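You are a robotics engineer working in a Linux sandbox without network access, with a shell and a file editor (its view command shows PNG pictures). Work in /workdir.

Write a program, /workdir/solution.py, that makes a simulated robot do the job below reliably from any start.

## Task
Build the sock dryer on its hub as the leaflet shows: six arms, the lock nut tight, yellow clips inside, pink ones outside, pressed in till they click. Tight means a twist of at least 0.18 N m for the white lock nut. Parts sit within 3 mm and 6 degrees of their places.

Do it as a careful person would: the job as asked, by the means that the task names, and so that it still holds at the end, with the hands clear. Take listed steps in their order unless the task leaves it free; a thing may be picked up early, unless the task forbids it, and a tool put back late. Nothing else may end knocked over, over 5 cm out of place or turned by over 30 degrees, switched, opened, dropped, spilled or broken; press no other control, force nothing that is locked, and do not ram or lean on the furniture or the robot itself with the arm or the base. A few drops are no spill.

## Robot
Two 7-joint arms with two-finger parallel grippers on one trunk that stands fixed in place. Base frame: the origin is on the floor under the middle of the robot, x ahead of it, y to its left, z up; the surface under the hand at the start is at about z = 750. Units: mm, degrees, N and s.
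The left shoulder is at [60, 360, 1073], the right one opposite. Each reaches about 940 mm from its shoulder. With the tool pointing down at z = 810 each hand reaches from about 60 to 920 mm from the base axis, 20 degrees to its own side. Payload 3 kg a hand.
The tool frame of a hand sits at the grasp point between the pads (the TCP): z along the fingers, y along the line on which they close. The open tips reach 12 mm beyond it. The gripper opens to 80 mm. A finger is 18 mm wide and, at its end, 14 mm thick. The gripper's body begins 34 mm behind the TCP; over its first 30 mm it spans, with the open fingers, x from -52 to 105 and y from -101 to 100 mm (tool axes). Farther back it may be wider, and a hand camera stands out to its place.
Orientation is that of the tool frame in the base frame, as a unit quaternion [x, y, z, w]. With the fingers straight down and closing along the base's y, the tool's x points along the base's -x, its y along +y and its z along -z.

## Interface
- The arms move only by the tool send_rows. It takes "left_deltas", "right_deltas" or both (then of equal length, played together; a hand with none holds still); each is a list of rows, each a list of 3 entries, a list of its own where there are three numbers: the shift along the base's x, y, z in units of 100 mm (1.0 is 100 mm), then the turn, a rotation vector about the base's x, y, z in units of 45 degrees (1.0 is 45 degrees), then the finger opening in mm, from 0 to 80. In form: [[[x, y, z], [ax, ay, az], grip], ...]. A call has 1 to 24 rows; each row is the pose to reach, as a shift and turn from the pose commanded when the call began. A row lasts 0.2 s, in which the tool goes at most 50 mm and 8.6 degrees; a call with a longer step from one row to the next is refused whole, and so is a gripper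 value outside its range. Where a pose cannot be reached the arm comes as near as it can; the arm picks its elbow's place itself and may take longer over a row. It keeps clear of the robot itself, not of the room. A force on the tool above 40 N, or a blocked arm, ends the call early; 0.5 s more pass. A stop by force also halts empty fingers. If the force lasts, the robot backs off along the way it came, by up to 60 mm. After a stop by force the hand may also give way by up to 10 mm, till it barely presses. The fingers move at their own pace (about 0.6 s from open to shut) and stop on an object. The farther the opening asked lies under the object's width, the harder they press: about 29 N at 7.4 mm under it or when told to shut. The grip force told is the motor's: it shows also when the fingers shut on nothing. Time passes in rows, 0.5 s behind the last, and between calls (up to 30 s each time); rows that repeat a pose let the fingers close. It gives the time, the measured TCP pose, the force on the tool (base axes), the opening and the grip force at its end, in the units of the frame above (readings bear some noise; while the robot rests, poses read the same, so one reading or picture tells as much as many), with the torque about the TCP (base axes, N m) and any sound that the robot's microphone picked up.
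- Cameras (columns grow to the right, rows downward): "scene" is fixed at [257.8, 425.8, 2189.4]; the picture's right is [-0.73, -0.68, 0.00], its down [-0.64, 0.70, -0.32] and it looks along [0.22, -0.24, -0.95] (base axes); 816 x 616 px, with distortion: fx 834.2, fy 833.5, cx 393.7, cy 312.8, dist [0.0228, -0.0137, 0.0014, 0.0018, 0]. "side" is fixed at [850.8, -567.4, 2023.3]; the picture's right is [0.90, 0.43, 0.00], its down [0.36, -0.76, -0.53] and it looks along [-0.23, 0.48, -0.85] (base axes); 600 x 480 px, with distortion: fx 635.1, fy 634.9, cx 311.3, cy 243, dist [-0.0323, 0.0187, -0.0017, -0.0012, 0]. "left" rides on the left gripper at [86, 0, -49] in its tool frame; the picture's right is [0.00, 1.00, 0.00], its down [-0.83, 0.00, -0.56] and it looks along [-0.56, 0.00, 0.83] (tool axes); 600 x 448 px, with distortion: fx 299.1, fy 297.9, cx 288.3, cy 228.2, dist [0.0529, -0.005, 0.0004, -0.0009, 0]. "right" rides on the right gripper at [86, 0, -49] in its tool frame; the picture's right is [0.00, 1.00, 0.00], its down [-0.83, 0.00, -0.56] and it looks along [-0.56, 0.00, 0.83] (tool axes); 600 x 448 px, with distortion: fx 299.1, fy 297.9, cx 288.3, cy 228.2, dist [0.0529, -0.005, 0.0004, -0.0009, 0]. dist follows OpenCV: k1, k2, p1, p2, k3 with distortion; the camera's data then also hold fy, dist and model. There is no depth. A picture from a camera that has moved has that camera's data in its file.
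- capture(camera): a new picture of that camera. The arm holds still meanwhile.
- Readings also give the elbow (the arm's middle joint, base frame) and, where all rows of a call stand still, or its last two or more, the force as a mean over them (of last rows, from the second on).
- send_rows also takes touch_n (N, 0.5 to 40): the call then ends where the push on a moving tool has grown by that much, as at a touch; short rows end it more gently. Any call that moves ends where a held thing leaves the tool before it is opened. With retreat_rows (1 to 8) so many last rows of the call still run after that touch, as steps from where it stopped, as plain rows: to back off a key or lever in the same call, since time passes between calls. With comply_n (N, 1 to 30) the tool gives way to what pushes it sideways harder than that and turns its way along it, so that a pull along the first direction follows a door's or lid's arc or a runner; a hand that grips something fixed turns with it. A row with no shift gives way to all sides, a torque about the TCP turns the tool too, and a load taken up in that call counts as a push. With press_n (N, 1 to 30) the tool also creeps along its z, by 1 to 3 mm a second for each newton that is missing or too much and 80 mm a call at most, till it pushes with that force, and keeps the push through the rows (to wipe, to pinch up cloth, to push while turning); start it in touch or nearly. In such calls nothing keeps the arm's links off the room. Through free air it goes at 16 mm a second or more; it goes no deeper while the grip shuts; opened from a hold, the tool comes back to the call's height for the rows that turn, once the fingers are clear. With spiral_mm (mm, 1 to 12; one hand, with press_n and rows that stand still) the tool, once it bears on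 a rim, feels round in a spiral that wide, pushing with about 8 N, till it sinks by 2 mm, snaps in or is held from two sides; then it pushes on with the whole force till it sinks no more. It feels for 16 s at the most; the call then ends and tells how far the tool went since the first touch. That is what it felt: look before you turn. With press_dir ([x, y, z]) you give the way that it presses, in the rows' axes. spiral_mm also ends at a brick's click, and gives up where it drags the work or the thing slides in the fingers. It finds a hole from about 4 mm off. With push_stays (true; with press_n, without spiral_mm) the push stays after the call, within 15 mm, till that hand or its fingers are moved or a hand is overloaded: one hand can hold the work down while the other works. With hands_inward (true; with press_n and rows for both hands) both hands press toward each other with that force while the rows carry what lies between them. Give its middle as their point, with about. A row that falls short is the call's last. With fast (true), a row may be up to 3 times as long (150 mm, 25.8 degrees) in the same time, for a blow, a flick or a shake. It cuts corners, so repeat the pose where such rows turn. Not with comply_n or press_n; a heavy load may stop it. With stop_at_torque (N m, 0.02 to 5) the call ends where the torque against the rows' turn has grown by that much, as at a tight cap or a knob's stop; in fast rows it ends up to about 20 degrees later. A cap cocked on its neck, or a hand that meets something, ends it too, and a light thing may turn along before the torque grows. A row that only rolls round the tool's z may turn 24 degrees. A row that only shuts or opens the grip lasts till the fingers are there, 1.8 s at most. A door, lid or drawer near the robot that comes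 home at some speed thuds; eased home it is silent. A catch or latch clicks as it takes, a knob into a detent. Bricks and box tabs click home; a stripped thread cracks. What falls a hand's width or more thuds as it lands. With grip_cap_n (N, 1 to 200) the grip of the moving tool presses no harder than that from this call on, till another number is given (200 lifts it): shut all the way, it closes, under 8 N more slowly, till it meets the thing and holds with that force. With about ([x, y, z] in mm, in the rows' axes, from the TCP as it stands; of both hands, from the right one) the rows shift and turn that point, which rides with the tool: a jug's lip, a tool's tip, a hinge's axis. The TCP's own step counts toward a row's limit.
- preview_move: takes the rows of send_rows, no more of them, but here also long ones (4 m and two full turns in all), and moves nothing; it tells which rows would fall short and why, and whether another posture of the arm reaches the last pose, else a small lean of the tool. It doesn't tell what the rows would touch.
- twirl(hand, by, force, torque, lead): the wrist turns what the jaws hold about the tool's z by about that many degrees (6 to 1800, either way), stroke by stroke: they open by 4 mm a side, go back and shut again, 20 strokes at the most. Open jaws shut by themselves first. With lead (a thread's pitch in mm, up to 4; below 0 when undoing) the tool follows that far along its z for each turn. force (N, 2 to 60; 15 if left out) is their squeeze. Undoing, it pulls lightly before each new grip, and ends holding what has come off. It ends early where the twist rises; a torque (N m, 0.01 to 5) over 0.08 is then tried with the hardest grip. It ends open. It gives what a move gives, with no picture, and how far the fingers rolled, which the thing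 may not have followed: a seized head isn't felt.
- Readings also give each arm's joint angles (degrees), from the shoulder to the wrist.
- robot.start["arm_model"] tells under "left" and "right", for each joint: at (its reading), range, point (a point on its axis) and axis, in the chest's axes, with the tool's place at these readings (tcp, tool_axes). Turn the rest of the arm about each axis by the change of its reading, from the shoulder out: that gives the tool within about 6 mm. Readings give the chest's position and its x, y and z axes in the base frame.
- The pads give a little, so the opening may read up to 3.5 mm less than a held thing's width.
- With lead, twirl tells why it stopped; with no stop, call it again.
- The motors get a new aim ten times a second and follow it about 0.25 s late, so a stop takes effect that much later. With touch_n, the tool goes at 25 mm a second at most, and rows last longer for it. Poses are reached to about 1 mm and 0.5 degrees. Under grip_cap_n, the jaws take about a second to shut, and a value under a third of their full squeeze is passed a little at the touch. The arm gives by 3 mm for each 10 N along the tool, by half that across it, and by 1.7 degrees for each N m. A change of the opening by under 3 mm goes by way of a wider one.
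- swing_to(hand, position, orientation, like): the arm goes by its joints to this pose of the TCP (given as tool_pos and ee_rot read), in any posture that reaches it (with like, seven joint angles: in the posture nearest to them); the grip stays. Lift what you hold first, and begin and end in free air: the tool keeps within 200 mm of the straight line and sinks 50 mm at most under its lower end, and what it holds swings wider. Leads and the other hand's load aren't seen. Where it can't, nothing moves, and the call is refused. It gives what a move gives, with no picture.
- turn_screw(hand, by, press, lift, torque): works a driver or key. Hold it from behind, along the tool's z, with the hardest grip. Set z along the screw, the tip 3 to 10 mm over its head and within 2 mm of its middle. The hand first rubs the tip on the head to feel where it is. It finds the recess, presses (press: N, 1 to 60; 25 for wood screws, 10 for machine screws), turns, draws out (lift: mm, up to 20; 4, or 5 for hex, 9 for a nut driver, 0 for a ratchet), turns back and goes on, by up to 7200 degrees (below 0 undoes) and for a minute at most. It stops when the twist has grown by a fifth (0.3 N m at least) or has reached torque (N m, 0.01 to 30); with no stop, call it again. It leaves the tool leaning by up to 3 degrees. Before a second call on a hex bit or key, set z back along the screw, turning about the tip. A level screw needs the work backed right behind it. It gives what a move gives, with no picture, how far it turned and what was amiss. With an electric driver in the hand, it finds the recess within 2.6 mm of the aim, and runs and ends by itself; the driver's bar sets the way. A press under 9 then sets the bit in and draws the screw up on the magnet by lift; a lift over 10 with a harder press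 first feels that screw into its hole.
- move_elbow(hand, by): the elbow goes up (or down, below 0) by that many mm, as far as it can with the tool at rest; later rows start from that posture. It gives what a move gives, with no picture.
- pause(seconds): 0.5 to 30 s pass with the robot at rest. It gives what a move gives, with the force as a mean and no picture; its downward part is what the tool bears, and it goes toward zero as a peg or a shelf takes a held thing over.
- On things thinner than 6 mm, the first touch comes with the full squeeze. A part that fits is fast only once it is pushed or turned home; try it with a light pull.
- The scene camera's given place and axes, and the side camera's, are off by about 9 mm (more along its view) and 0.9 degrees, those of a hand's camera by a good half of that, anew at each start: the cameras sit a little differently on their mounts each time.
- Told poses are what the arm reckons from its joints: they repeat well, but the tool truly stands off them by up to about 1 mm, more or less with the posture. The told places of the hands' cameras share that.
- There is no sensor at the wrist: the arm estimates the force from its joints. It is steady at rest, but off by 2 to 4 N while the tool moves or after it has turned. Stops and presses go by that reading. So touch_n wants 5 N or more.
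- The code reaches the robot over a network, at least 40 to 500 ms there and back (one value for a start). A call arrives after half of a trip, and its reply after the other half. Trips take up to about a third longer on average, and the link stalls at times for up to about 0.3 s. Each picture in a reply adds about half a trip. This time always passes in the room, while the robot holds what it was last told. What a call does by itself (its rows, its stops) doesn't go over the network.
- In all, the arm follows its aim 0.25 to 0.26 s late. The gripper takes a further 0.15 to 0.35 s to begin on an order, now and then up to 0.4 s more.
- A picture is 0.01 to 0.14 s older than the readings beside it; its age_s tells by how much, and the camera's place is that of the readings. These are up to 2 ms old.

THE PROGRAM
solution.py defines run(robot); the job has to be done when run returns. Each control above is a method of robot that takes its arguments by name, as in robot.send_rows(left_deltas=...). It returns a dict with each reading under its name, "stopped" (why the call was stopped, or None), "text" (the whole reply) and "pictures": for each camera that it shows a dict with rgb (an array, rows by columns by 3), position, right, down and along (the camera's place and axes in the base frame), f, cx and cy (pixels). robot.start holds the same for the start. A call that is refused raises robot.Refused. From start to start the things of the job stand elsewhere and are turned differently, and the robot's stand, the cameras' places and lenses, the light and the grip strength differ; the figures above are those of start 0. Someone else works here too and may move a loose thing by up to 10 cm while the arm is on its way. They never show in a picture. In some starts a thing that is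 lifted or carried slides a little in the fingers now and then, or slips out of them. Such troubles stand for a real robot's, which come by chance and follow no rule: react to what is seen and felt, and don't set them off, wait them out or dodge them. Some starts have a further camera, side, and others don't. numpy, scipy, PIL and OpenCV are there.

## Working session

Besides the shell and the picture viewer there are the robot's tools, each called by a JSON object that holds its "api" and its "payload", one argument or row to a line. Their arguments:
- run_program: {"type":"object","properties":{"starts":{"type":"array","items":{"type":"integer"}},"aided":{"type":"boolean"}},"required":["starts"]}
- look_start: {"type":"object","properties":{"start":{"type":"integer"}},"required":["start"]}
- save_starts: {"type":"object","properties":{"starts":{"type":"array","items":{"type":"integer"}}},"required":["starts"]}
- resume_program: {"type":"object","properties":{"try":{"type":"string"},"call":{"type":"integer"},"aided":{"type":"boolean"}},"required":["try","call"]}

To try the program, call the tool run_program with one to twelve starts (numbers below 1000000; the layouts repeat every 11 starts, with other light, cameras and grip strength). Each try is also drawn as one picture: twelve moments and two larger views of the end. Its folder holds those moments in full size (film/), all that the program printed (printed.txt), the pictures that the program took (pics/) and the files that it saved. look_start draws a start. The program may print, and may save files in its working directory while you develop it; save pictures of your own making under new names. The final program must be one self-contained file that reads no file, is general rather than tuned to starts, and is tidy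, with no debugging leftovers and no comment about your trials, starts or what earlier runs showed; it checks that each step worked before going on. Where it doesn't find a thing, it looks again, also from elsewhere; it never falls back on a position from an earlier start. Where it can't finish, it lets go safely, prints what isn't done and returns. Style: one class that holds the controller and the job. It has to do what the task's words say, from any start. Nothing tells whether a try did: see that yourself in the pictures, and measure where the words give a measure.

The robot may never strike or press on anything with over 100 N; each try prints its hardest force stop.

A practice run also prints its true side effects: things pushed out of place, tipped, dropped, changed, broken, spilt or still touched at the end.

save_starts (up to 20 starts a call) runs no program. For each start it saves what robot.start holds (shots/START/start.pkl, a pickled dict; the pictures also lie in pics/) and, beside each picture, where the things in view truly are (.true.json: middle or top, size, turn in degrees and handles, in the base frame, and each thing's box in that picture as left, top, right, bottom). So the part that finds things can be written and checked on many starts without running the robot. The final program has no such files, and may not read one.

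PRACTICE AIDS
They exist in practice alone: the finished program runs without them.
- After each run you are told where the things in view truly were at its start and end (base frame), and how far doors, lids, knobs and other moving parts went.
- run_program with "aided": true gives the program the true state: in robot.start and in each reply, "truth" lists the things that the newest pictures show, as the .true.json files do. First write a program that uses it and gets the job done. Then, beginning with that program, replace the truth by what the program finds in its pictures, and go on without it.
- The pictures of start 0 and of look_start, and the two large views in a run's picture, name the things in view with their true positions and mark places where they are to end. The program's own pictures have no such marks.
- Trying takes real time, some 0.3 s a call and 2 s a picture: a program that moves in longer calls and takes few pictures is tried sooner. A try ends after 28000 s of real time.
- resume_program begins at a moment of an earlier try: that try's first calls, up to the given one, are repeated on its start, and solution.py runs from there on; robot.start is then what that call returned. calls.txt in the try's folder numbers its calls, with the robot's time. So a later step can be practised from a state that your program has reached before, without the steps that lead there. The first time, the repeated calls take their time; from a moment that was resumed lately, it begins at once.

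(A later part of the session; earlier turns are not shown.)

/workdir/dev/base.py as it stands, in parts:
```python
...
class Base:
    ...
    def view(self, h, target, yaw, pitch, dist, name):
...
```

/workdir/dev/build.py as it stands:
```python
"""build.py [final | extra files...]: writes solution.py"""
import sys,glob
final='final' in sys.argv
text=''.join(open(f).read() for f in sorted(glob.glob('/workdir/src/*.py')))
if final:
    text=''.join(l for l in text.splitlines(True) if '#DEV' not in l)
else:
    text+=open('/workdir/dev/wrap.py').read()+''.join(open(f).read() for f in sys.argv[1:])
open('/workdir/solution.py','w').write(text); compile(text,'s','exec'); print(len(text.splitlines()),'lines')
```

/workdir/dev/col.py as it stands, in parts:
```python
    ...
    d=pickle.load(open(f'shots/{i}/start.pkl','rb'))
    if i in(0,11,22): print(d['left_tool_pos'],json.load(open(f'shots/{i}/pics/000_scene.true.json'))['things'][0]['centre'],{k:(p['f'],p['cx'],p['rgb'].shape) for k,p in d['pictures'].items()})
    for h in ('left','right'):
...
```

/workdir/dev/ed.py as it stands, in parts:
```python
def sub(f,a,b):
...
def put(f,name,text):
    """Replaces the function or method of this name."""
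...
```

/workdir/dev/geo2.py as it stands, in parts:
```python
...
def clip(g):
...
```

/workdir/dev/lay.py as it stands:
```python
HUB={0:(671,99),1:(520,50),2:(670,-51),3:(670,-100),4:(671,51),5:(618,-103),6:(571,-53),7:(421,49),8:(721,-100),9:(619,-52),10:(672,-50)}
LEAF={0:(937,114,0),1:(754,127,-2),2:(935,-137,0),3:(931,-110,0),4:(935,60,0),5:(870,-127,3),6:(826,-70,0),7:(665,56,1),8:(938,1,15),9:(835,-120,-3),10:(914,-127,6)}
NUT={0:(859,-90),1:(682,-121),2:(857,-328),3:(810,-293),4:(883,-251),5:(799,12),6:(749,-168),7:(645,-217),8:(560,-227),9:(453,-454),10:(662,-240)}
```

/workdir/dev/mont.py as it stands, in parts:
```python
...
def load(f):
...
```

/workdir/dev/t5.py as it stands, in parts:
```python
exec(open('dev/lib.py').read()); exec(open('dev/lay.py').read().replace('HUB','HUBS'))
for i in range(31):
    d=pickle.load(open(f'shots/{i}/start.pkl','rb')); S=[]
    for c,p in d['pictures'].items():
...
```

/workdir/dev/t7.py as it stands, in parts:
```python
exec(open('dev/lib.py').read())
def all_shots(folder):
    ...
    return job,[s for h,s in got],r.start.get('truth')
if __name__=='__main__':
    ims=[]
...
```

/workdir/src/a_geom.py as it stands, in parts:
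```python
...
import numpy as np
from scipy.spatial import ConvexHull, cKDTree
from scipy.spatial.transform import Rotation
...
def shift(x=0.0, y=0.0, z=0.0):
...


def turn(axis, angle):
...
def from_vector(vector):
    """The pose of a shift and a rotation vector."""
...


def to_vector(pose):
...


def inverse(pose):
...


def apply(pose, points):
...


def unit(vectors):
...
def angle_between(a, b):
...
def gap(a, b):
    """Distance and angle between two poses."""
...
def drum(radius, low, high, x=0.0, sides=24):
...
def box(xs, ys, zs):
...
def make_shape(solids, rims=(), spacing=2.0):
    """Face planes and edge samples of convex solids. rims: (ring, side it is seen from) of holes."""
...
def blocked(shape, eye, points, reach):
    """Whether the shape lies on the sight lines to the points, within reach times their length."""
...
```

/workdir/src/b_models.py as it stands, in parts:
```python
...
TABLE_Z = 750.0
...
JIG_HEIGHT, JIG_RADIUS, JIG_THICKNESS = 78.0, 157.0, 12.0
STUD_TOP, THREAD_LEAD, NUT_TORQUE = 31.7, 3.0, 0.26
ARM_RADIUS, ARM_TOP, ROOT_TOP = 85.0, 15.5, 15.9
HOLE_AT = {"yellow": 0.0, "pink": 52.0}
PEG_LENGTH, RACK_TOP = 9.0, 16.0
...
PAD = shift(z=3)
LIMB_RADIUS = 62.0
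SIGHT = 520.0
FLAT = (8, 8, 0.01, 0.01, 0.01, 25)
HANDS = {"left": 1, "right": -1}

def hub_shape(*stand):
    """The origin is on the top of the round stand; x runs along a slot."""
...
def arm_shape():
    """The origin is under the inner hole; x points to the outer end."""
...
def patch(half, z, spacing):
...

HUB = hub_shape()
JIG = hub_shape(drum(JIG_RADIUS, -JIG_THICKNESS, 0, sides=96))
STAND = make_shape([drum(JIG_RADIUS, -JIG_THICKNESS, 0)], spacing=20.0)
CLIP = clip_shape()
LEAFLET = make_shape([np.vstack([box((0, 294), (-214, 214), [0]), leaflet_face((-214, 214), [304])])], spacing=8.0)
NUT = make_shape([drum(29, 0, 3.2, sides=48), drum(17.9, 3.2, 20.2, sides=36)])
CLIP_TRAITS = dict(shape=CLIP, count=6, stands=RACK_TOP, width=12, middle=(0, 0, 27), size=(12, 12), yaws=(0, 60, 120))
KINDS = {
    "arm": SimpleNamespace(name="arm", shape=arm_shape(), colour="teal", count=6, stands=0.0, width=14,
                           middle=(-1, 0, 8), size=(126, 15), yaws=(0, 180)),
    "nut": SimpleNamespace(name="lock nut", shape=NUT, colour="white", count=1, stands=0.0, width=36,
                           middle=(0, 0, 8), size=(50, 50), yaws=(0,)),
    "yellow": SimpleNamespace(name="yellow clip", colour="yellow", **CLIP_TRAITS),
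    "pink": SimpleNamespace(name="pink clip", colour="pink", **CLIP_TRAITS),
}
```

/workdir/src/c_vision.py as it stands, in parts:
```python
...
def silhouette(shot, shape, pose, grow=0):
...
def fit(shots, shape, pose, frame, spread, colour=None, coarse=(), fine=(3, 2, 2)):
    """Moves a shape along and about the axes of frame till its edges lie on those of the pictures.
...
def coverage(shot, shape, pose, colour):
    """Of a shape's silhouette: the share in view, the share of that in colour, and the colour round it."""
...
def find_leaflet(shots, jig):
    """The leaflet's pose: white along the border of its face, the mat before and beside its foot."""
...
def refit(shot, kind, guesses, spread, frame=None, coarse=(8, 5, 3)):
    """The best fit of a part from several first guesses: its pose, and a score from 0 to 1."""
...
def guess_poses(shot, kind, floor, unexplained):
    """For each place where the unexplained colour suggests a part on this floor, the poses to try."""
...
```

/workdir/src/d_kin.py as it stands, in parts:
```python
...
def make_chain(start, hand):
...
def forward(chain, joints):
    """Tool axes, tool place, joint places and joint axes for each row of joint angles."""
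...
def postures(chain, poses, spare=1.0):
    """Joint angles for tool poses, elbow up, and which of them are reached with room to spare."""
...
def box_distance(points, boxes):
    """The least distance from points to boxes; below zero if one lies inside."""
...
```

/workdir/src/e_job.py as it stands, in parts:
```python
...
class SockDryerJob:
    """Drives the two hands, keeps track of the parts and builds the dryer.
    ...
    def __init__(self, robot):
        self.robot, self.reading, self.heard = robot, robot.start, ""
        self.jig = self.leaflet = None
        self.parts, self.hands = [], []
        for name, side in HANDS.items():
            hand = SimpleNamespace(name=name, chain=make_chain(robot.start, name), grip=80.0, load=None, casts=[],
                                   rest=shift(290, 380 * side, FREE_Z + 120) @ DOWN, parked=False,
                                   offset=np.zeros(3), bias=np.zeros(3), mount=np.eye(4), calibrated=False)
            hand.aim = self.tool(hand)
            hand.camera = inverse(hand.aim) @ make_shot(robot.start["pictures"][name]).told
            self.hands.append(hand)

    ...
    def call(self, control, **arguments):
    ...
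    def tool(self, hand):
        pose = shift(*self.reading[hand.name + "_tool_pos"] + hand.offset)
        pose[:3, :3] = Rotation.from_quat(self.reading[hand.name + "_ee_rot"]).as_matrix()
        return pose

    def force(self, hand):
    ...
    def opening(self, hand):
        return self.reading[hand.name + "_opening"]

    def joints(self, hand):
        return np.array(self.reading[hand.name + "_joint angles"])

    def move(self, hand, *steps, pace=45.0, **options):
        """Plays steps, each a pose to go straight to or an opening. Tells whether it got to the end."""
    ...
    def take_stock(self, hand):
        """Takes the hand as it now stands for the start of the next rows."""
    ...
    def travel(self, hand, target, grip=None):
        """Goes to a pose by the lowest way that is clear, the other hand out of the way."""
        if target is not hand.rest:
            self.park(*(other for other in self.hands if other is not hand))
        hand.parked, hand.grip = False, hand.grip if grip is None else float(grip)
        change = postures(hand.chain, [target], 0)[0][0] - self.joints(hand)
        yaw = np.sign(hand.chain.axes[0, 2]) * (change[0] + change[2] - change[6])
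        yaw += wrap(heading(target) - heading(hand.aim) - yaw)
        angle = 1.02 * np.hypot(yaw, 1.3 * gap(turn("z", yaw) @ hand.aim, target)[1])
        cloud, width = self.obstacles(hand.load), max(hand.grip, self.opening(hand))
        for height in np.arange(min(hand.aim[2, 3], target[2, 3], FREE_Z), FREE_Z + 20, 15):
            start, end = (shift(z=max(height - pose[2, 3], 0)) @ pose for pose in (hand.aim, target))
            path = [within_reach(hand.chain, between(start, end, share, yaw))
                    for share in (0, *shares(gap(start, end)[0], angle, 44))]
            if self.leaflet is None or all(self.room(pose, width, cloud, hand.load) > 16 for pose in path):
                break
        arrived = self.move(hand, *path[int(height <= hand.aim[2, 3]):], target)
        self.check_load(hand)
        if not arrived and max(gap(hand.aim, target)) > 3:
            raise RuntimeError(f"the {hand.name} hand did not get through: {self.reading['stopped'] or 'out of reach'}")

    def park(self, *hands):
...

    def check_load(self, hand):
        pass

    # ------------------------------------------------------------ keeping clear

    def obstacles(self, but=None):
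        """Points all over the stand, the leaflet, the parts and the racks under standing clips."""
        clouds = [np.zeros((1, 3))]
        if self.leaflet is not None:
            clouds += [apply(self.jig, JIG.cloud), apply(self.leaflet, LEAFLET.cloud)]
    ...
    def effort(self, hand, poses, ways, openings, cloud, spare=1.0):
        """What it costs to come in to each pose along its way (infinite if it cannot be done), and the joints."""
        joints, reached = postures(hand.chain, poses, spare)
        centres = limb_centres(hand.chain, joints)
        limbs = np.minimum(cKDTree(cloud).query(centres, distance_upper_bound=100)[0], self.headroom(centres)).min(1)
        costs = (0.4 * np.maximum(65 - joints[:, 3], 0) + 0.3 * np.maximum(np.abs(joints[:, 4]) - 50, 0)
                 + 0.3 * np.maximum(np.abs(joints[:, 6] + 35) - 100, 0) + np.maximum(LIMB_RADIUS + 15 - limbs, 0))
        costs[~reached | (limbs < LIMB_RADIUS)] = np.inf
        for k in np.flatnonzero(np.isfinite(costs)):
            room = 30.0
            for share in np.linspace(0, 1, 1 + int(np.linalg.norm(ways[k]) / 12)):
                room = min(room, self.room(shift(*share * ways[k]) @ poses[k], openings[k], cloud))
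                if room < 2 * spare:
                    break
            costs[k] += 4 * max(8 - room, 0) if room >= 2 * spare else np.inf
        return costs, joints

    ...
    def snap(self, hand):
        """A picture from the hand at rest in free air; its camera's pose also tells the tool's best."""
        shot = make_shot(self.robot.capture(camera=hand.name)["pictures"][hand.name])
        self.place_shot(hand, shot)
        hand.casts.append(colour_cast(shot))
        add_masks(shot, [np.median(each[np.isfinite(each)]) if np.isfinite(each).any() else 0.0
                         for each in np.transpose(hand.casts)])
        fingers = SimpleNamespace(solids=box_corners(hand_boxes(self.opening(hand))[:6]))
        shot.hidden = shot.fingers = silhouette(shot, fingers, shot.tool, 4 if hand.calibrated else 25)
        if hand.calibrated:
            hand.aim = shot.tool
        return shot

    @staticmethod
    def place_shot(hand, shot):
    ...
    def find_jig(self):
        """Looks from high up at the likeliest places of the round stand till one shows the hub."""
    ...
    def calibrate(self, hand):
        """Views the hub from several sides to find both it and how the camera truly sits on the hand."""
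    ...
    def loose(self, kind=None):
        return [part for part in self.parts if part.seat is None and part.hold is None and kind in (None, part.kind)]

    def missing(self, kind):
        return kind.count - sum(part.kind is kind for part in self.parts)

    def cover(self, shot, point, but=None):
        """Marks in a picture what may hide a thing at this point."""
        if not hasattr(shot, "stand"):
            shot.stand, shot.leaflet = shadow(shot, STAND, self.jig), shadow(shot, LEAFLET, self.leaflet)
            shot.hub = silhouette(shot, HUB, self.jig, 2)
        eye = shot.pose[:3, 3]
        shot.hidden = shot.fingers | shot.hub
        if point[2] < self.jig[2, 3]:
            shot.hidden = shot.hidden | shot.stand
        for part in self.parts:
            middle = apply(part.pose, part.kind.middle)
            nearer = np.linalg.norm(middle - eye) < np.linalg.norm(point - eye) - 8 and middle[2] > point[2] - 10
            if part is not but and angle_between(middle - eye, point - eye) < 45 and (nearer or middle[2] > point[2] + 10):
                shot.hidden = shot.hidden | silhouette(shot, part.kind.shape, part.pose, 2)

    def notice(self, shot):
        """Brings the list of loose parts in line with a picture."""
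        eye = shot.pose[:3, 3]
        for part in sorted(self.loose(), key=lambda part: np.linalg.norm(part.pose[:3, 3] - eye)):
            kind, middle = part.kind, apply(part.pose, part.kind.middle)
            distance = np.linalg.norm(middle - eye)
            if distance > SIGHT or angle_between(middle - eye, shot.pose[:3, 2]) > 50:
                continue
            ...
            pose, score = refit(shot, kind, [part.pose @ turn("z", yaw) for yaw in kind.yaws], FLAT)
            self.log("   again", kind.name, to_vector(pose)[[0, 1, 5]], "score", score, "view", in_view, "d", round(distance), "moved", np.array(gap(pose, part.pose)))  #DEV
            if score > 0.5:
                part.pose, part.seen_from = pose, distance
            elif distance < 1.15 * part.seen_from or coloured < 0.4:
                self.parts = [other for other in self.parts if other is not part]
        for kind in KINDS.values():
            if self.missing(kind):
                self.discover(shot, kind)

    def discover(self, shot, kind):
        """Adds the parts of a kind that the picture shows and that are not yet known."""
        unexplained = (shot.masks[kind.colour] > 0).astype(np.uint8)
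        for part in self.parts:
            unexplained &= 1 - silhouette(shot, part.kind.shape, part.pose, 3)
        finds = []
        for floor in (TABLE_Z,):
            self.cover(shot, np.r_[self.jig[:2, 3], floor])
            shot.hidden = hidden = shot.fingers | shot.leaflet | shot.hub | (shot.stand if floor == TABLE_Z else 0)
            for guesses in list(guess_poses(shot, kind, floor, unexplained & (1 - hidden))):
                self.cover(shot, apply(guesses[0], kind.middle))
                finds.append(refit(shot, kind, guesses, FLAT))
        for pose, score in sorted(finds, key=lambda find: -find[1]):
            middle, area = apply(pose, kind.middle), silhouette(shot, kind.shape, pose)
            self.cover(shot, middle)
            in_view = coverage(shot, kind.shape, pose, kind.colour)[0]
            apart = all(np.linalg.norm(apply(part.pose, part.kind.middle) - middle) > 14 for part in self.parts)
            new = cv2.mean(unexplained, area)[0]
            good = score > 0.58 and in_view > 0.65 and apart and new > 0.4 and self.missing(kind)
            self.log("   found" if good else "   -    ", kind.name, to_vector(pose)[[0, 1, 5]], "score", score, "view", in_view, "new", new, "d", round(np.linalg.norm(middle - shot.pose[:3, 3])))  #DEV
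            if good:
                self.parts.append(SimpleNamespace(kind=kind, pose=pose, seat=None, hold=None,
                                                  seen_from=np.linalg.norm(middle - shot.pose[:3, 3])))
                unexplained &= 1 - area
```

```bash
cd /workdir && python3 - <<'EOF'
exec(open('dev/ed.py').read())
s=open('src/b_models.py').read()
s=s[:s.index('NUT = make_shape')]+'''NUT = make_shape([drum(29, 0, 3.2, sides=48), drum(17.9, 3.2, 20.2, sides=36)])
ARM_SITES = [site((-22, 0, 11.7), 90, 14, skew=30), site((26, 0, 11.7), 90, 14, cost=15, skew=30),
             site((-54, 0, 11.7), 90, 14, cost=25, seats=False),
             site((0, 0, 11.7), 90, 21, cost=30, skew=60, play=15, seats=False),
             site((52, 0, 11.7), 90, 21, cost=35, skew=45, play=15, seats=False)]
CLIP_SITES = [site((0, 0, 38), 90, 12, slack=10), site((0, 0, 44), 90, 12, cost=15, slack=10)]
CLIP_TRAITS = dict(shape=CLIP, count=6, stands=RACK_TOP, middle=(0, 0, 27), size=(12, 12), yaws=(0, 60, 120),
                   sites=CLIP_SITES, alike=(0, 180), hover=17.0)
KINDS = {
    "arm": SimpleNamespace(name="arm", shape=arm_shape(), colour="teal", count=6, stands=0.0, middle=(-1, 0, 8),
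                           size=(126, 15), yaws=(0, 180), sites=ARM_SITES, alike=(0,), hover=20.0),
    "nut": SimpleNamespace(name="lock nut", shape=NUT, colour="white", count=1, stands=0.0, middle=(0, 0, 8),
                           size=(50, 50), yaws=(0,), alike=range(0, 360, 30), hover=14.0,
                           sites=[site((0, 0, 15), yaw, 36, slack=18) for yaw in range(0, 180, 15)]),
    "yellow": SimpleNamespace(name="yellow clip", colour="yellow", **CLIP_TRAITS),
    "pink": SimpleNamespace(name="pink clip", colour="pink", **CLIP_TRAITS),
}
'''
s=s.replace('''HUB = hub_shape()
''','''def site(point, yaw, width, cost=0, slack=16, skew=0, play=0, seats=True):
    """A place to grip a part, the fingers closing along yaw from slack more than its width.

    The hand may come in askew by up to skew; shutting it then turns the part, all but the play.
    seats tells whether the part can be mounted from this grip."""
    return SimpleNamespace(point=point, axis=turn("z", yaw)[:3, 0], width=width, cost=cost, slack=slack,
                           skews=range(-skew, skew + 1, 15), play=play, seats=seats)


HUB = hub_shape()
''')
open('src/b_models.py','w').write(s)
open('src/d_kin.py','a').write('''

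def grasps(kind, pose, floor, plain=False):
    """The ways to grip a part that lies at this pose; with plain, only the easy ones.

    Each has the tool's pose, the way out from it, and hold: the part's pose in the shut hand."""
    pitches = (0, 12, -12, 24, -24) + (() if plain else (34, -34, 44, -44))
    for place, sign in product(kind.sites, (1, -1)):
        closing = sign * pose[:3, :3] @ place.axis
        if abs(closing[2]) > 0.55 or (plain and place.cost):
            continue
        down = unit(closing[2] * closing - [0, 0, 1])
        centre, level = shift(*apply(pose, place.point)), np.eye(4)
        level[:3, :3] = np.c_[np.cross(closing, down), closing, down]
        for pitch, skew in product(pitches, (0,) if plain else place.skews):
            slant, askew = np.radians(np.abs([pitch, skew]))
            opening = min(80, (place.width + place.slack) / np.cos(askew) + (24 - place.play) * np.tan(askew))
            tool = level @ turn("y", pitch) @ inverse(PAD)
            lowest = apply(centre @ tool, box((-9, 9), (-opening / 2 - 14, opening / 2 + 14), [12]))[:, 2].min()
            tool = shift(z=max(9 * (np.cos(slant) + np.sin(slant) - 1), floor + 2.5 - lowest)) @ tool
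            shut = centre @ turn("z", np.clip(skew, -place.play, place.play)) @ tool
            tool = centre @ turn("z", skew) @ tool
            yield SimpleNamespace(pose=tool, hold=inverse(shut) @ pose, opening=opening, site=place, skew=skew,
                                  way=-42 * tool[:3, 2] if floor == TABLE_Z else np.array([0, 0, 38.0]),
                                  seats=place.seats and not (kind is KINDS["nut"] and pitch),
                                  cost=place.cost + 0.4 * abs(pitch) + 0.012 * pitch ** 2 + 1.2 * abs(skew))
''')
put('e','discover','''
    def discover(self, shot, kind):
        """Adds the parts of a kind that the picture shows and that are not yet known."""
        unexplained = (shot.masks[kind.colour] > 0).astype(np.uint8)
        for part in self.parts:
            unexplained &= 1 - silhouette(shot, part.kind.shape, part.pose, 3)

        def fresh(pose, share):
            middle = apply(pose, kind.middle)
            if (angle_between(shot.pose[:3, 3] - middle, (0, 0, 1)) > 62
                    or cv2.mean(unexplained, silhouette(shot, kind.shape, pose))[0] < 0.6 * share
                    or any(np.linalg.norm(apply(part.pose, part.kind.middle) - middle) < 14 for part in self.parts)):
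                return False
            self.cover(shot, middle)
            return self.missing(kind) and coverage(shot, kind.shape, pose, kind.colour)[0] > share

        def accept(pose, score):
            if fresh(pose, 0.65):
                distance = np.linalg.norm(pose[:3, 3] - shot.pose[:3, 3])
                self.parts.append(SimpleNamespace(kind=kind, pose=pose, seat=None, hold=None, seen_from=distance))
                unexplained[silhouette(shot, kind.shape, pose, 1) > 0] = 0
                self.log("   found", kind.name, to_vector(pose).round(), "score", score, "d", round(distance))  #DEV

        doubtful = []
        for floor in (TABLE_Z,):
            self.cover(shot, np.r_[self.jig[:2, 3], floor])
            shot.hidden = shot.fingers | shot.leaflet | shot.hub | (shot.stand if floor == TABLE_Z else 0)
            for guesses in list(guess_poses(shot, kind, floor, unexplained & (1 - shot.hidden))):
                if fresh(guesses[0], 0.5):
                    pose, score = refit(shot, kind, guesses, FLAT)
                    if score > 0.7:
                        accept(pose, score)
                    elif score > 0.58:
                        doubtful.append((pose, score))
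        for pose, score in sorted(doubtful, key=lambda find: -find[1]):
            accept(pose, score)
''')
put('e','check_load','''
    def check_load(self, hand):
        """Notices from the fingers that what they held is gone."""
        part = hand.load
        if part and self.opening(hand) < part.width - 8:
            hand.load = None
            self.forget(part, hand.aim[:3, 3])
            raise RuntimeError(f"a {part.kind.name} slipped out of the {hand.name} hand")
''')
sub('e','''                self.parts = [other for other in self.parts if other is not part]
''','''                self.forget(part, middle)
''')
sub('e','''            self.log("   again", kind.name, to_vector(pose)[[0, 1, 5]], "score", score, "view", in_view, "d", round(distance), "moved", np.array(gap(pose, part.pose)))  #DEV
''','''            if score < 0.55 or gap(pose, part.pose)[0] > 5: self.log("   again", kind.name, to_vector(pose).round(), "score", score, "view", in_view, "d", round(distance), "moved", np.array(gap(pose, part.pose)))  #DEV
''')
sub('e','''    def cover(self, shot''','''    def forget(self, part, place):
        """Takes a part off the list and notes where to look for it."""
        self.parts = [other for other in self.parts if other is not part]
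        self.leads.append(np.r_[place[:2], self.floor(place)])

    def floor(self, point):
        on_stand = np.linalg.norm(point[:2] - self.jig[:2, 3]) < JIG_RADIUS and point[2] > self.jig[2, 3] - 5
        return TABLE_Z + JIG_HEIGHT * on_stand

    def cover(self, shot''')
sub('e','self.parts, self.hands = [], []','self.hands, self.parts, self.seats, self.leads, self.mishaps, self.rack_holes = [], [], [], [], [], []')
sub('e','''        costs[~reached | (limbs < LIMB_RADIUS)] = np.inf
''','''        costs[~reached | (limbs < LIMB_RADIUS)] = np.inf
        for name, pose in self.mishaps:
            apart = np.abs(np.array(poses) - pose) * [1, 1, 1, 0.01]
            costs += 45 * (name == hand.name) * (apart.max((1, 2)) < 0.15)
''')
sub('e','''        return [part for part in self.parts if part.seat is None and part.hold is None and kind in (None, part.kind)]
''','''        return [part for part in self.parts
                if part.seat is None and part.hold is None and (kind is None or part.kind is kind)]
''')
sub('e','''            raise RuntimeError(f"the {hand.name} hand did not get through: {self.reading['stopped'] or 'out of reach'}")
''','''            self.mishaps.append((hand.name, target))
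            raise RuntimeError(f"the {hand.name} hand did not get through: {self.reading['stopped'] or 'out of reach'}")
        self.raise_elbow(hand)

    def raise_elbow(self, hand):
        """Undoes the sideways drift of the elbow, which the plans take to be up."""
        joints = np.vstack([postures(hand.chain, [hand.aim], 0)[0], self.joints(hand)])
        best, elbow = forward(hand.chain, joints)[2][:, 3]
        if np.linalg.norm(best - elbow) > 120 and best[2] > elbow[2] + 10:
            self.log("elbow", hand.name, joints.round().tolist(), best - elbow)  #DEV
            self.call("move_elbow", hand=hand.name, by=float(best[2] - elbow[2]))
            self.log("  now", self.joints(hand), np.array(gap(hand.aim, self.tool(hand))))  #DEV
''')
open('src/e_job.py','a').write('''
    def look(self, point, distance=340):
        """Takes a look at a point, from a side not yet tried and not across the stand's edge."""
        out = point[:2] - self.jig[:2, 3]
        nearest = apply(inverse(self.jig), [point - np.r_[unit(out) * max(np.linalg.norm(out) - JIG_RADIUS - 8, 0), -8]])
        views = [(cost, hand, pose) for hand in self.hands if hand.calibrated
                 for cost, _, pose in self.views(hand, point, distance)
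                 if not blocked(STAND, (inverse(self.jig) @ pose @ hand.camera)[:3, 3], nearest, 1.0)[0]]
        if views:
            _, hand, pose = min(views, key=lambda view: view[0])
            self.mishaps.append((hand.name, pose))
            self.travel(hand, pose, 80)
            self.notice(self.snap(hand))

    def around(self, radius, angles):
        return [self.jig[:3, 3] + apply(turn("z", angle), (radius, 0, -JIG_HEIGHT)) for angle in angles]

    def search(self, *kinds):
        """Looks about till every part of these kinds is known: where one was lost, then all round the stand."""
        def places():
            while self.leads:
                lead = self.leads.pop()
                self.leads = [other for other in self.leads if np.linalg.norm(other - lead) > 80]
                yield lead
            yield from self.around(270, (-155, -110, -65, -20, 20, 65, 110, 155))
            yield self.jig[:3, 3]
            yield from self.around(470, (125, 95, 65, -65, -95, -125))

        for place in places():
            if not any(self.missing(kind) for kind in kinds):
                break
            self.log("look", place.round(), [self.missing(kind) for kind in KINDS.values()])  #DEV
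            self.look(place)
        self.leads = []

    # ------------------------------------------------------------ planning

    def support(self, kind, pose):
        """The height of what a loose part rests on."""
        in_rack = kind.stands and pose[2, 2] > 0.95 and abs(pose[2, 3] - TABLE_Z - kind.stands) < 3
        return TABLE_Z + kind.stands if in_rack else self.floor(apply(pose, kind.middle))

    def picks(self, part, seating, plain=False):
        """The grasps of a part that a hand can make, each with its hand and cost."""
        options = [grasp for grasp in grasps(part.kind, part.pose, self.support(part.kind, part.pose), plain)
                   if grasp.seats or not seating]
        cloud = np.vstack([self.obstacles(part), apply(part.pose, part.kind.shape.cloud)])
        picks = []
        for hand in self.hands if options else []:
            costs, joints = self.effort(hand, *zip(*[(each.pose, each.way, each.opening) for each in options]), cloud)
            picks += [SimpleNamespace(hand=hand, part=part, grasp=grasp, wrist=angles[6],
                                      cost=cost + grasp.cost + 8 * hand.parked)
                      for cost, angles, grasp in zip(costs, joints, options) if np.isfinite(cost)]
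        return picks

    def carries(self, picks, goals):
        """Every way to bring a part from one of the picks to one of the goals."""
        plans = []
        for hand in self.hands:
            options, index, poses, openings = [], {}, [], []
            for pick, goal in product([pick for pick in picks if pick.hand is hand], goals):
                for yaw in goal.kind.alike:
                    pose = goal.pose @ turn("z", yaw) @ inverse(pick.grasp.hold)
                    if pose[2, 2] < -0.6:
                        number = index.setdefault(tuple((pose * [25, 25, 25, 0.5]).round().ravel()), len(poses))
                        options.append((pick, goal, yaw, number))
                        if number == len(poses):
                            poses.append(pose)
                            openings.append(pick.grasp.site.width + 12)
            if poses:
                ways = np.tile([0, 0, 30.0], (len(poses), 1))
                costs, joints = self.effort(hand, poses, ways, openings, self.obstacles(*(pick.part for pick in picks)))
                plans += [SimpleNamespace(pick=pick, goal=goal, yaw=yaw, effort=costs[number] + pick.grasp.cost,
                                          cost=pick.cost + costs[number] + goal.cost
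                                          + 0.03 * abs(joints[number, 6] - pick.wrist))
                          for pick, goal, yaw, number in options if np.isfinite(costs[number])]
        return sorted(plans, key=lambda plan: plan.cost)

    def rests(self, kind, seats):
        """Free places where a part can be set down, to be gripped anew and mounted from there."""
        if kind.stands:
            poses = self.rack_holes
        else:
            poses = [self.jig @ turn("z", angle) @ shift(120) @ turn("z", yaw)
                     for angle, yaw in product(range(30, 360, 60), kind.yaws)]
        others = np.vstack([apply(part.pose, part.kind.shape.cloud) for part in self.parts])
        for pose in poses:
            if box_distance(apply(inverse(pose), others), kind.shape.boxes) > 6:
                onward = self.carries(self.picks(SimpleNamespace(kind=kind, pose=pose), True, plain=True), seats)
                if onward:
                    yield SimpleNamespace(kind=kind, pose=pose, final=False, cost=onward[0].cost + DETOUR)

    def plan(self, kind):
        """The next part of a kind to move: straight to a seat, the hardest seat first, or else to a rest."""
        parts, seats = self.loose(kind), self.open_seats(kind)
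        best = {}
        for plan in self.carries([pick for part in parts for pick in self.picks(part, True)], seats):
            best.setdefault((id(plan.pick.part), id(plan.goal)), plan)
        table = [[best.get((id(part), id(seat))) for seat in seats] for part in parts]
        pairs = zip(*linear_sum_assignment([[plan.cost if plan else 400 for plan in row] for row in table]))
        plans = [table[row][column] for row, column in pairs if table[row][column]]
        easy = [plan for plan in plans if plan.cost < 1.5 * DETOUR]
        if easy:
            return min(easy, key=lambda plan: plan.cost - 2 * plan.effort)
        picks = [pick for part in parts for pick in sorted(self.picks(part, False), key=lambda pick: pick.cost)[:30]]
        plans += self.carries(picks, list(self.rests(kind, seats)))
        if not plans:
            raise RuntimeError(f"no {kind.name} can be brought to its place")
        return min(plans, key=lambda plan: plan.cost)

    def open_seats(self, kind):
        return [seat for seat in self.seats if seat.kind is kind and not any(part.seat is seat for part in self.parts)]

    def add_seat(self, kind, pose, base=None):
        self.seats.append(SimpleNamespace(kind=kind, pose=pose, base=base, final=True, cost=0.0))

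    # ------------------------------------------------------------ handling the parts

    def pick_up(self, pick):
        """Checks the part from close by, grips and lifts it. False if it is no longer where it was."""
        hand, part, grasp = pick.hand, pick.part, pick.grasp
        planned = part.pose
        self.travel(hand, shift(*grasp.way) @ grasp.pose, grasp.opening)
        part.seen_from = np.inf
        self.notice(self.snap(hand))
        part.pose = min((part.pose @ turn("z", yaw) for yaw in part.kind.alike), key=lambda pose: gap(pose, planned)[1])
        if part.kind is KINDS["nut"]:
            part.pose[:3, :3] = planned[:3, :3]
        pose = part.pose @ inverse(planned) @ grasp.pose
        self.log("  hover", to_vector(inverse(grasp.pose) @ pose), "d", part.seen_from, "known", any(other is part for other in self.parts))  #DEV
        if not any(other is part for other in self.parts) or np.any(np.array(gap(pose, grasp.pose)) > (6, 10)):
            return False
        if not self.move(hand, shift(*0.6 * grasp.way) @ pose, pose, pose, 0, pace=10, touch_n=9):
            self.mishaps.append((hand.name, pose))
            self.move(hand, grasp.opening, shift(*grasp.way) @ pose)
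            raise RuntimeError(f"the fingers met something on the way to a {part.kind.name}")
        self.log("  grip", self.opening(hand), self.reading[hand.name + "_finger_force"], self.force(hand), to_vector(inverse(pose) @ self.tool(hand)))  #DEV
        if not -4.5 < self.opening(hand) - grasp.site.width < 3:
            self.mishaps.append((hand.name, pose))
            self.move(hand, grasp.opening, shift(*grasp.way) @ pose)
            raise RuntimeError(f"a {part.kind.name} was not gripped as planned")
        if self.support(part.kind, part.pose) == TABLE_Z + RACK_TOP:
            self.rack_holes.append(part.pose)
        hand.load, part.hold, part.width = part, grasp.hold, grasp.site.width
        way = grasp.way
        if part.pose[2, 3] < self.jig[2, 3] - 20:
            out = apply(part.pose, part.kind.shape.cloud)[:, :2] + way[:2] - self.jig[:2, 3]
            way = way + np.r_[unit(out.mean(0)) * max(JIG_RADIUS + 10 - np.linalg.norm(out, axis=1).min(), 0), 0]
        self.move(hand, shift(*0.35 * grasp.way) @ pose, shift(*way) @ pose, pace=15)
        self.check_load(hand)
        return True

    def see_load(self, hand, shot):
        """Finds how the part truly sits between the fingers."""
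        part, frame = hand.load, shot.tool @ PAD
        shot.hidden = shot.fingers
        spread = (2, 0.3, 2, 0.3, 4, 8 if part.kind is KINDS["arm"] and part.width > 16 else 0.3)
        pose, score = refit(shot, part.kind, [shot.tool @ part.hold], spread, frame, coarse=())
        if score < 0.7:
            slides = [np.eye(4), shift(z=6)] + [turn(axis, angle) for axis, angle in product("yz", (-12, 12))]
            guesses = [frame @ slide @ inverse(PAD) @ part.hold for slide in slides[:6 if spread[5] > 1 else 4]]
            wider = refit(shot, part.kind, guesses, spread, frame, coarse=(16, 8, 4))
            pose, score = wider if wider[1] > score + 0.03 else (pose, score)
        self.log("  load", to_vector(inverse(frame) @ pose @ inverse(part.hold) @ PAD), "score", score)  #DEV
        if score > 0.4:
            part.hold = inverse(shot.tool) @ pose
        part.pose = shot.tool @ part.hold

    def see_goal(self, shot, goal):
        """Where the picture shows a seat: on the hub, or in the hole of an arm."""
        if not goal.final:
            return goal.pose
        shape, pose = (goal.base.kind.shape, goal.base.pose) if goal.base else (HUB, self.jig)
        shot.hidden = shot.fingers | (silhouette(shot, HUB, self.jig, 3) if goal.base else 0)
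        for part in self.parts:
            if part is not goal.base and part.pose[2, 3] > self.jig[2, 3] - 5:
                shot.hidden = shot.hidden | silhouette(shot, part.kind.shape, part.pose, 3)
        spread = (1, 1, 0.01, 0.01, 0.01, 1 if goal.base else 0.1)
        seen, agreement = fit([shot], shape, pose, pose, spread, fine=(5, 3, 2))
        self.log("  goal", to_vector(inverse(pose) @ seen)[[0, 1, 5]], "score", agreement)  #DEV
        return seen @ inverse(pose) @ goal.pose if agreement > 0.55 and gap(seen, pose)[0] < 4 else goal.pose

    def put_down(self, hand, goal, yaw):
        """Carries the load over its goal, lines the two up by eye and lowers it till it sits."""
        part = hand.load
        above, place = shift(z=part.kind.hover), goal.pose
        for _ in range(4):
            self.travel(hand, above @ place @ turn("z", yaw) @ inverse(part.hold))
            shot, idle = self.snap(hand), self.force(hand)
            self.see_load(hand, shot)
            place = self.see_goal(shot, goal)
            target = place @ turn("z", yaw) @ inverse(part.hold)
            if np.any(np.array(gap(above @ target, hand.aim)) > (4, 3)):
                continue
            self.heard = ""
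            if self.insert(hand, above @ target, target, goal, idle):
                part.pose = place @ turn("z", yaw)
                return idle
            self.move(hand, above @ target, pace=8)
            self.check_load(hand)
        self.mishaps.append((hand.name, target))
        raise RuntimeError(f"a {part.kind.name} did not go into its place")

    def insert(self, hand, start, target, goal, idle):
        """Lowers the load by touch, feeling for the hole if it lands on the rim. True if it went home."""
        def height():
            self.check_load(hand)
            self.log("  insert", (self.tool(hand) - target)[:3, 3], "F", self.force(hand) - idle, self.heard)  #DEV
            return self.tool(hand)[2, 3] - target[2, 3]

        if goal.final and goal.kind is KINDS["nut"]:
            self.move(hand, start, shift(z=-10) @ target, pace=2, touch_n=6)
            return height() < 2
        self.move(hand, start, shift(z=-3 if goal.final else -0.5) @ target, pace=2.5, touch_n=11)
        if height() > 2.2 and (goal.final or goal.kind.stands):
            self.move(hand, hand.aim, hand.aim, press_n=12, spiral_mm=4, press_dir=[0, 0, -1])
            self.take_stock(hand)
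            return height() < 2.2 or "snap" in self.heard
        return True

    def let_go(self, hand, idle):
        """Takes the push off the part, opens and draws the fingers up."""
        part, hand.load = hand.load, None
        eased = shift(z=0.3 * max((self.force(hand) - idle)[2], 0)) @ hand.aim
        self.move(hand, eased, part.width + 12, shift(z=36) @ eased, pace=18)
        part.hold = None

    def confirm(self, hand, part, goal):
        """Checks by eye that a part let go of sits on its seat."""
        shot = self.snap(hand)
        self.cover(shot, apply(part.pose, part.kind.middle), part)
        pose, score = refit(shot, part.kind, [part.pose], (1, 1, 0.01, 0.01, 0.01, 2), coarse=(5,))
        distance, angle = gap(pose, part.pose)
        self.log("  confirm", to_vector(inverse(part.pose) @ pose)[[0, 1, 5]], "score", score)  #DEV
        if score < 0.4 or distance > 3.5 or angle > 6:
            self.forget(part, part.pose[:3, 3])
            raise RuntimeError(f"a {part.kind.name} does not sit in its place")
        part.seat = goal
        if part.kind is KINDS["arm"]:
            part.pose = pose
            for name, along in HOLE_AT.items():
                self.add_seat(KINDS[name], pose @ shift(along, 0, ARM_TOP), part)

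    def tighten(self, hand):
        """Screws the nut, which is held on the stud, down till it is tight."""
        nut, hand.load = hand.load, None
        nut.hold, nut.pose = None, self.jig @ shift(z=ROOT_TOP)
        for _ in range(10):
            self.call("twirl", hand=hand.name, by=360, lead=THREAD_LEAD, torque=NUT_TORQUE)
            self.take_stock(hand)
            self.log("  twirl", self.tool(hand)[:3, 3], self.opening(hand), self.force(hand), self.reading[hand.name + "_wrist_torque"], self.joints(hand))  #DEV
            self.robot.capture(camera=hand.name)  #DEV
            if self.reading["stopped"] or "tight" in self.reading["text"] or "rose" in self.reading["text"] or self.tool(hand)[2, 3] < self.jig[2, 3] + ROOT_TOP + 16:
                break
        self.move(hand, 56, shift(z=36) @ hand.aim, pace=18)

    def mount_one(self, kind):
        self.search(kind)
        if not self.loose(kind):
            raise RuntimeError(f"no further {kind.name} was found")
        plan = self.plan(kind)
        hand, part = plan.pick.hand, plan.pick.part
        self.log("PLAN", kind.name, hand.name, part.pose[:2, 3].round(), "->", plan.goal.pose[:2, 3].round(), "seat" if plan.goal.final else "REST", "site", plan.pick.grasp.site.point, "lean", round(angle_between(plan.pick.grasp.pose[:3, 2], (0, 0, -1))), "skew", plan.pick.grasp.skew, "cost", round(plan.pick.cost), round(plan.cost))  #DEV
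        if not self.pick_up(plan.pick):
            return
        idle = self.put_down(hand, plan.goal, plan.yaw)
        if plan.goal.final and kind is KINDS["nut"]:
            self.tighten(hand)
        else:
            self.let_go(hand, idle)
        if plan.goal.final:
            self.confirm(hand, part, plan.goal)

    def prepare(self):
        """Finds the hub, calibrates both cameras on it and surveys the bench."""
        first, shots = self.find_jig(), []
        for hand in sorted(self.hands, key=lambda hand: hand is not first):
            shots += self.calibrate(hand)
            for place in self.around(290, HANDS[hand.name] * np.array([110, 55])):
                self.look(place)
                shots.append(self.latest)
        self.leaflet = find_leaflet(shots, self.jig)[0]
        self.log("jig", to_vector(self.jig), "leaflet", to_vector(self.leaflet))  #DEV
        for angle in range(0, 360, 60):
            self.add_seat(KINDS["arm"], self.jig @ turn("z", angle) @ shift(ARM_RADIUS))
        self.add_seat(KINDS["nut"], self.jig @ shift(z=STUD_TOP))
        self.search(*KINDS.values())

    def build(self):
        self.prepare()
        for kind in KINDS.values():
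            for _ in range(2 * kind.count + 4):
                if not self.open_seats(kind):
                    break
                try:
                    self.mount_one(kind)
                except RuntimeError as trouble:
                    print(f"Trouble: {trouble}.")
                    if any(hand.load for hand in self.hands):
                        return
        self.park(*self.hands)


def run(robot):
    SockDryerJob(robot).build()
''')
sub('e','''            hand.aim = shot.tool
        return shot
''','''            hand.aim = shot.tool
        self.latest = shot
        return shot
''')
sub('e','self.jig = self.leaflet = None','self.jig = self.leaflet = self.latest = None')
put('e','obstacles','''
    def obstacles(self, *but):
        """Points all over the stand, the leaflet, the parts and the racks under standing clips."""
        clouds, left_out = [np.zeros((1, 3))], {id(part) for part in but}
        if self.leaflet is not None:
            clouds += [apply(self.jig, JIG.cloud), apply(self.leaflet, LEAFLET.cloud)]
        for part in self.parts:
            if id(part) not in left_out:
                clouds.append(apply(part.pose, part.kind.shape.cloud))
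                if self.support(part.kind, part.pose) == TABLE_Z + RACK_TOP:
                    clouds.append(apply(part.pose, patch(20, 0, 8)))
        return np.vstack(clouds)
''')
sub('a','from scipy.spatial import','from scipy.optimize import linear_sum_assignment\nfrom scipy.spatial import')
sub('b','SIGHT = 520.0\n','SIGHT = 520.0\nDETOUR = 60.0\n')
EOF
cat > dev/simplan.py <<'EOF'
"""Offline: planner + paths on the 11 layouts, with an ideal robot."""
exec(open('dev/lib.py').read()); exec(open('dev/lay.py').read().replace('HUB','HUBS').replace('NUT','NUTS'))
NUTS.update({0:(863,-96),7:(674,-229),8:(578,-225)})
class Ideal:
    class Refused(Exception): pass
    def __init__(self,i):
        self.start=pickle.load(open(f'shots/{i}/start.pkl','rb')); self.r=dict(self.start); self.rows=0; self.count=0; self.T={}; self.C={h:make_chain(self.start,h) for h in HANDS}
        for h in HANDS:
            T=shift(*self.r[h+'_tool_pos']); T[:3,:3]=Rotation.from_quat(self.r[h+'_ee_rot']).as_matrix(); self.T[h]=T
    def send_rows(self,**kw):
        h='left' if 'left_deltas' in kw else 'right'; P=[]; last=np.zeros(6); self.count+=1
        for d,a,g in kw[h+'_deltas']:
            v=np.r_[np.array(d)*100,np.array(a)*45]; s=v-last; last=v
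            if np.linalg.norm(s[:3])>50 or np.linalg.norm(s[3:])>8.6: print('   !! long step',s)
            T=from_vector(np.r_[0,0,0,v[3:]])@self.T[h]; T[:3,3]=self.T[h][:3,3]+v[:3]; P.append(T)
        J,ok=postures(self.C[h],P,0)
        if not ok.all(): print('   !! unreachable rows',np.flatnonzero(~ok),J[~ok][0].round())
        if abs(np.diff(np.vstack([self.r[h+'_joint angles'],J]),axis=0)).max()>40: print('   !! joint jump',abs(np.diff(np.vstack([self.r[h+'_joint angles'],J]),axis=0)).max(0).round())
        self.rows+=len(P); self.T[h]=P[-1]; self.top=max(p[2,3] for p in P)
        self.r={**self.r,h+'_tool_pos':P[-1][:3,3].tolist(),h+'_ee_rot':Rotation.from_matrix(P[-1][:3,:3]).as_quat().tolist(),h+'_opening':g or 30,h+'_joint angles':J[-1].tolist()}
        return self.r
def world(i,rng=None):
    job=SockDryerJob(Ideal(i)); job.jig=shift(*HUBS[i],828)@turn('z',30); job.leaflet=shift(*LEAF[i][:2],750)@turn('z',LEAF[i][2])
    add=lambda k,T: job.parts.append(SimpleNamespace(kind=KINDS[k],pose=T,seat=None,hold=None,seen_from=300))
    T=json.load(open(f'shots/{i}/pics/000_scene.true.json'))['things']; pk=[]
    for t in T:
        k='arm' if 'arm' in t['name'] else t['name'].split()[0]
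        P=shift(*t['centre'][:2],750+KINDS[k].stands)@turn('z',t['yaw'])@shift(1 if k=='arm' else 0); add(k,P)
        if k=='pink': pk.append(P)
    for j in (1,2): add('pink',shift(*(pk[3]-pk[0])[:3,3])@pk[j])
    add('nut',shift(*NUTS[i],750))
    for a in range(0,360,60): job.add_seat(KINDS['arm'],job.jig@turn('z',a)@shift(ARM_RADIUS))
    job.add_seat(KINDS['nut'],job.jig@shift(z=STUD_TOP))
    return job
def play(job,kinds=KINDS):
    out=[]
    for name in kinds:
        kind=KINDS[name]; n=0
        while job.open_seats(kind) and n<14:
            n+=1
            try: p=job.plan(kind)
            except RuntimeError as e: out.append(f'FAIL {e} {[q.pose[:2,3].round() for q in job.loose(kind)]}'); break
            h,part,g=p.pick.hand,p.pick.part,p.pick.grasp
            job.travel(h,shift(*g.way)@g.pose,g.opening)
            if kind.stands and part.pose[2,2]>.95: job.rack_holes.append(part.pose)
            h.load,part.hold,part.width,h.grip=part,g.hold,g.site.width,0
            P=p.goal.pose@turn('z',p.yaw); job.travel(h,shift(z=kind.hover)@P@inverse(g.hold))
            lean=round(angle_between(g.pose[:3,2],(0,0,-1)))
            out.append(f"{name[0]}{h.name[0].upper()}{'' if p.goal.final else '>REST'}{'' if g.site is kind.sites[0] or name=='nut' else '@%d'%(g.site.point[0] if name=='arm' else g.site.point[2])}{' p%d'%lean if lean else ''}{' s%d'%g.skew if g.skew else ''} {p.cost:.0f}")
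            h.load,part.hold,part.pose=None,None,P; job.move(h,g.site.width+12,shift(z=16)@h.aim)
            if p.goal.final:
                part.seat=p.goal
                if name=='nut': part.pose=job.jig@shift(z=ROOT_TOP)
                if name=='arm':
                    for c,al in HOLE_AT.items(): job.add_seat(KINDS[c],P@shift(al,0,ARM_TOP),part)
    return out
if __name__=='__main__':
    for i in map(int,sys.argv[1:]):
        t=time.time(); job=world(i); out=play(job); print(i,'%.0fs'%(time.time()-t),'rows',job.robot.rows,' | '.join(out),flush=True)
EOF
(python3 dev/simplan.py 0 1 2 3 4 5 > /tmp/a.txt 2>&1 & python3 dev/simplan.py 6 7 8 9 10 > /tmp/b.txt 2>&1; wait); cat /tmp/a.txt /tmp/b.txt | cut -c1-600 | head -60
```

```text
0 20s rows 718 aL s-30 51 | aL 0 | aL 1 | aL 2 | aL 4 | aL>REST@-54 p44 169 | aL p12 12 | nR>REST p24 136 | nR 21 | yR p12 26 | yR p12 22 | yR p12 20 | yR p12 19 | yR 12 | yL 24 | pL p24 38 | pL p12 26 | pR p12 27 | pR 21 | FAIL no pink clip can be brought to its place [array([733., -62.]), array([779., -67.])]
1 23s rows 664 aR@26 21 | aL p12 16 | aL 1 | aL 1 | aL 1 | aL 1 | nR 29 | yR@44 p12 35 | yR p12 19 | yR 14 | yR 19 | yR 13 | yR 13 | pR p12 19 | pR p12 19 | pR p12 19 | pR p12 20 | pR 14 | pR 14
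2 21s rows 563 aL s30 44 | aL p12 13 | aL 1 | aL 1 | aL 3 | FAIL no arm can be brought to its place [array([839.,  85.])] | nR>REST p12 115 | nR 21 | yR p12 19 | yR p12 19 | yR p12 19 | yR 12 | yR 13 | pR p12 21 | pR p12 19 | pR 13 | pR 20 | pR p12 21
3 23s rows 626 aL p12 s15 35 | aL 8 | aL 3 | aL 0 | aL 2 | aR 13 | nR 21 | yR p12 19 | yR p12 20 | yR p12 20 | yR p12 27 | yR 19 | FAIL no yellow clip can be brought to its place [array([ 553., -248.])] | pR p12 19 | pR p12 19 | pR p12 20 | pR p12 20 | pR 12 | pR 14
4 21s rows 737 aL@26 s15 35 | aL@26 p12 25 | aL 0 | aL 1 | aL 1 | aL 6 | nR>REST p24 125 | nR 21 | yR p12 21 | yR p12 19 | yR p12 20 | yR 12 | yR 15 | yR 13 | pR@44 p12 35 | pR p24 31 | pR p12 23 | pL p24 48 | pR 20 | pR 14
   !! joint jump [13.  7.  4.  2. 53.  5. 44.]
   !! joint jump [13.  7.  4.  7. 56.  6. 46.]
5 21s rows 585 aL s30 44 | aL 5 | aL 0 | aL 1 | aL 1 | aL 1 | FAIL no lock nut can be brought to its place [array([799.,  12.])] | yL p12 20 | yL p12 25 | yR p12 27 | yR 13 | yR 14 | yR p12 30 | pR p12 19 | pR p12 20 | pR p24 34 | pR p24 35 | pR p24 40 | pR p12 19
6 21s rows 672 aL p12 7 | aL 1 | aL 1 | aL 1 | aL 1 | aL 2 | nR 30 | yR p12 19 | yR p12 20 | yR 13 | yR 20 | yR 14 | yR 13 | pR p12 19 | pR p12 20 | pR 18 | pR 13 | pR 19 | pR 14
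7 22s rows 618 aR@26 16 | aR p12 7 | aR p12 11 | aL 8 | aL 1 | FAIL no arm can be brought to its place [array([580., 146.])] | nR 29 | yR p12 21 | yR p12 19 | yR p12 20 | yL p12 27 | yL p12 19 | pL p12 19 | pL p12 19 | pL p12 20 | pL p12 21 | pL 13
8 23s rows 796 aL@26 p12 31 | aR p24 29 | aR 1 | aL 13 | aL 10 | aL>REST@52 p24 s-45 188 | aR 20 | nR>REST p24 127 | nR 21 | yR p12 19 | yR p12 19 | yR p12 19 | yR p12 19 | yR 14 | yR 15 | pR p24 30 | pR p12 21 | pR p12 20 | pR p12 20 | pR 12 | pR 14
9 19s rows 644 aL@26 p24 s-15 64 | aL 1 | aL 2 | aL 3 | aL 4 | aL 4 | nR 29 | yR@44 p12 34 | yR@44 34 | yR p12 20 | yR p12 20 | yR 12 | yR 12 | pR p12 19 | pR p12 19 | pR p12 19 | pR p12 20 | pR 14 | pR 14
10 21s rows 708 aR@26 p12 s-15 50 | aL s15 31 | aL p12 7 | aL p24 27 | aL 1 | aL 0 | nR>REST p44 153 | nR 21 | yR@44 33 | yR p12 19 | yR p12 19 | yR 14 | yR 19 | FAIL no yellow clip can be brought to its place [array([ 582., -201.])] | pR p12 22 | pR p12 19 | pR p12 19 | pR p12 20 | pR 15 | pR 15
```

```bash
cd /workdir && python3 dev/build.py
```

```text
1387 lines
```

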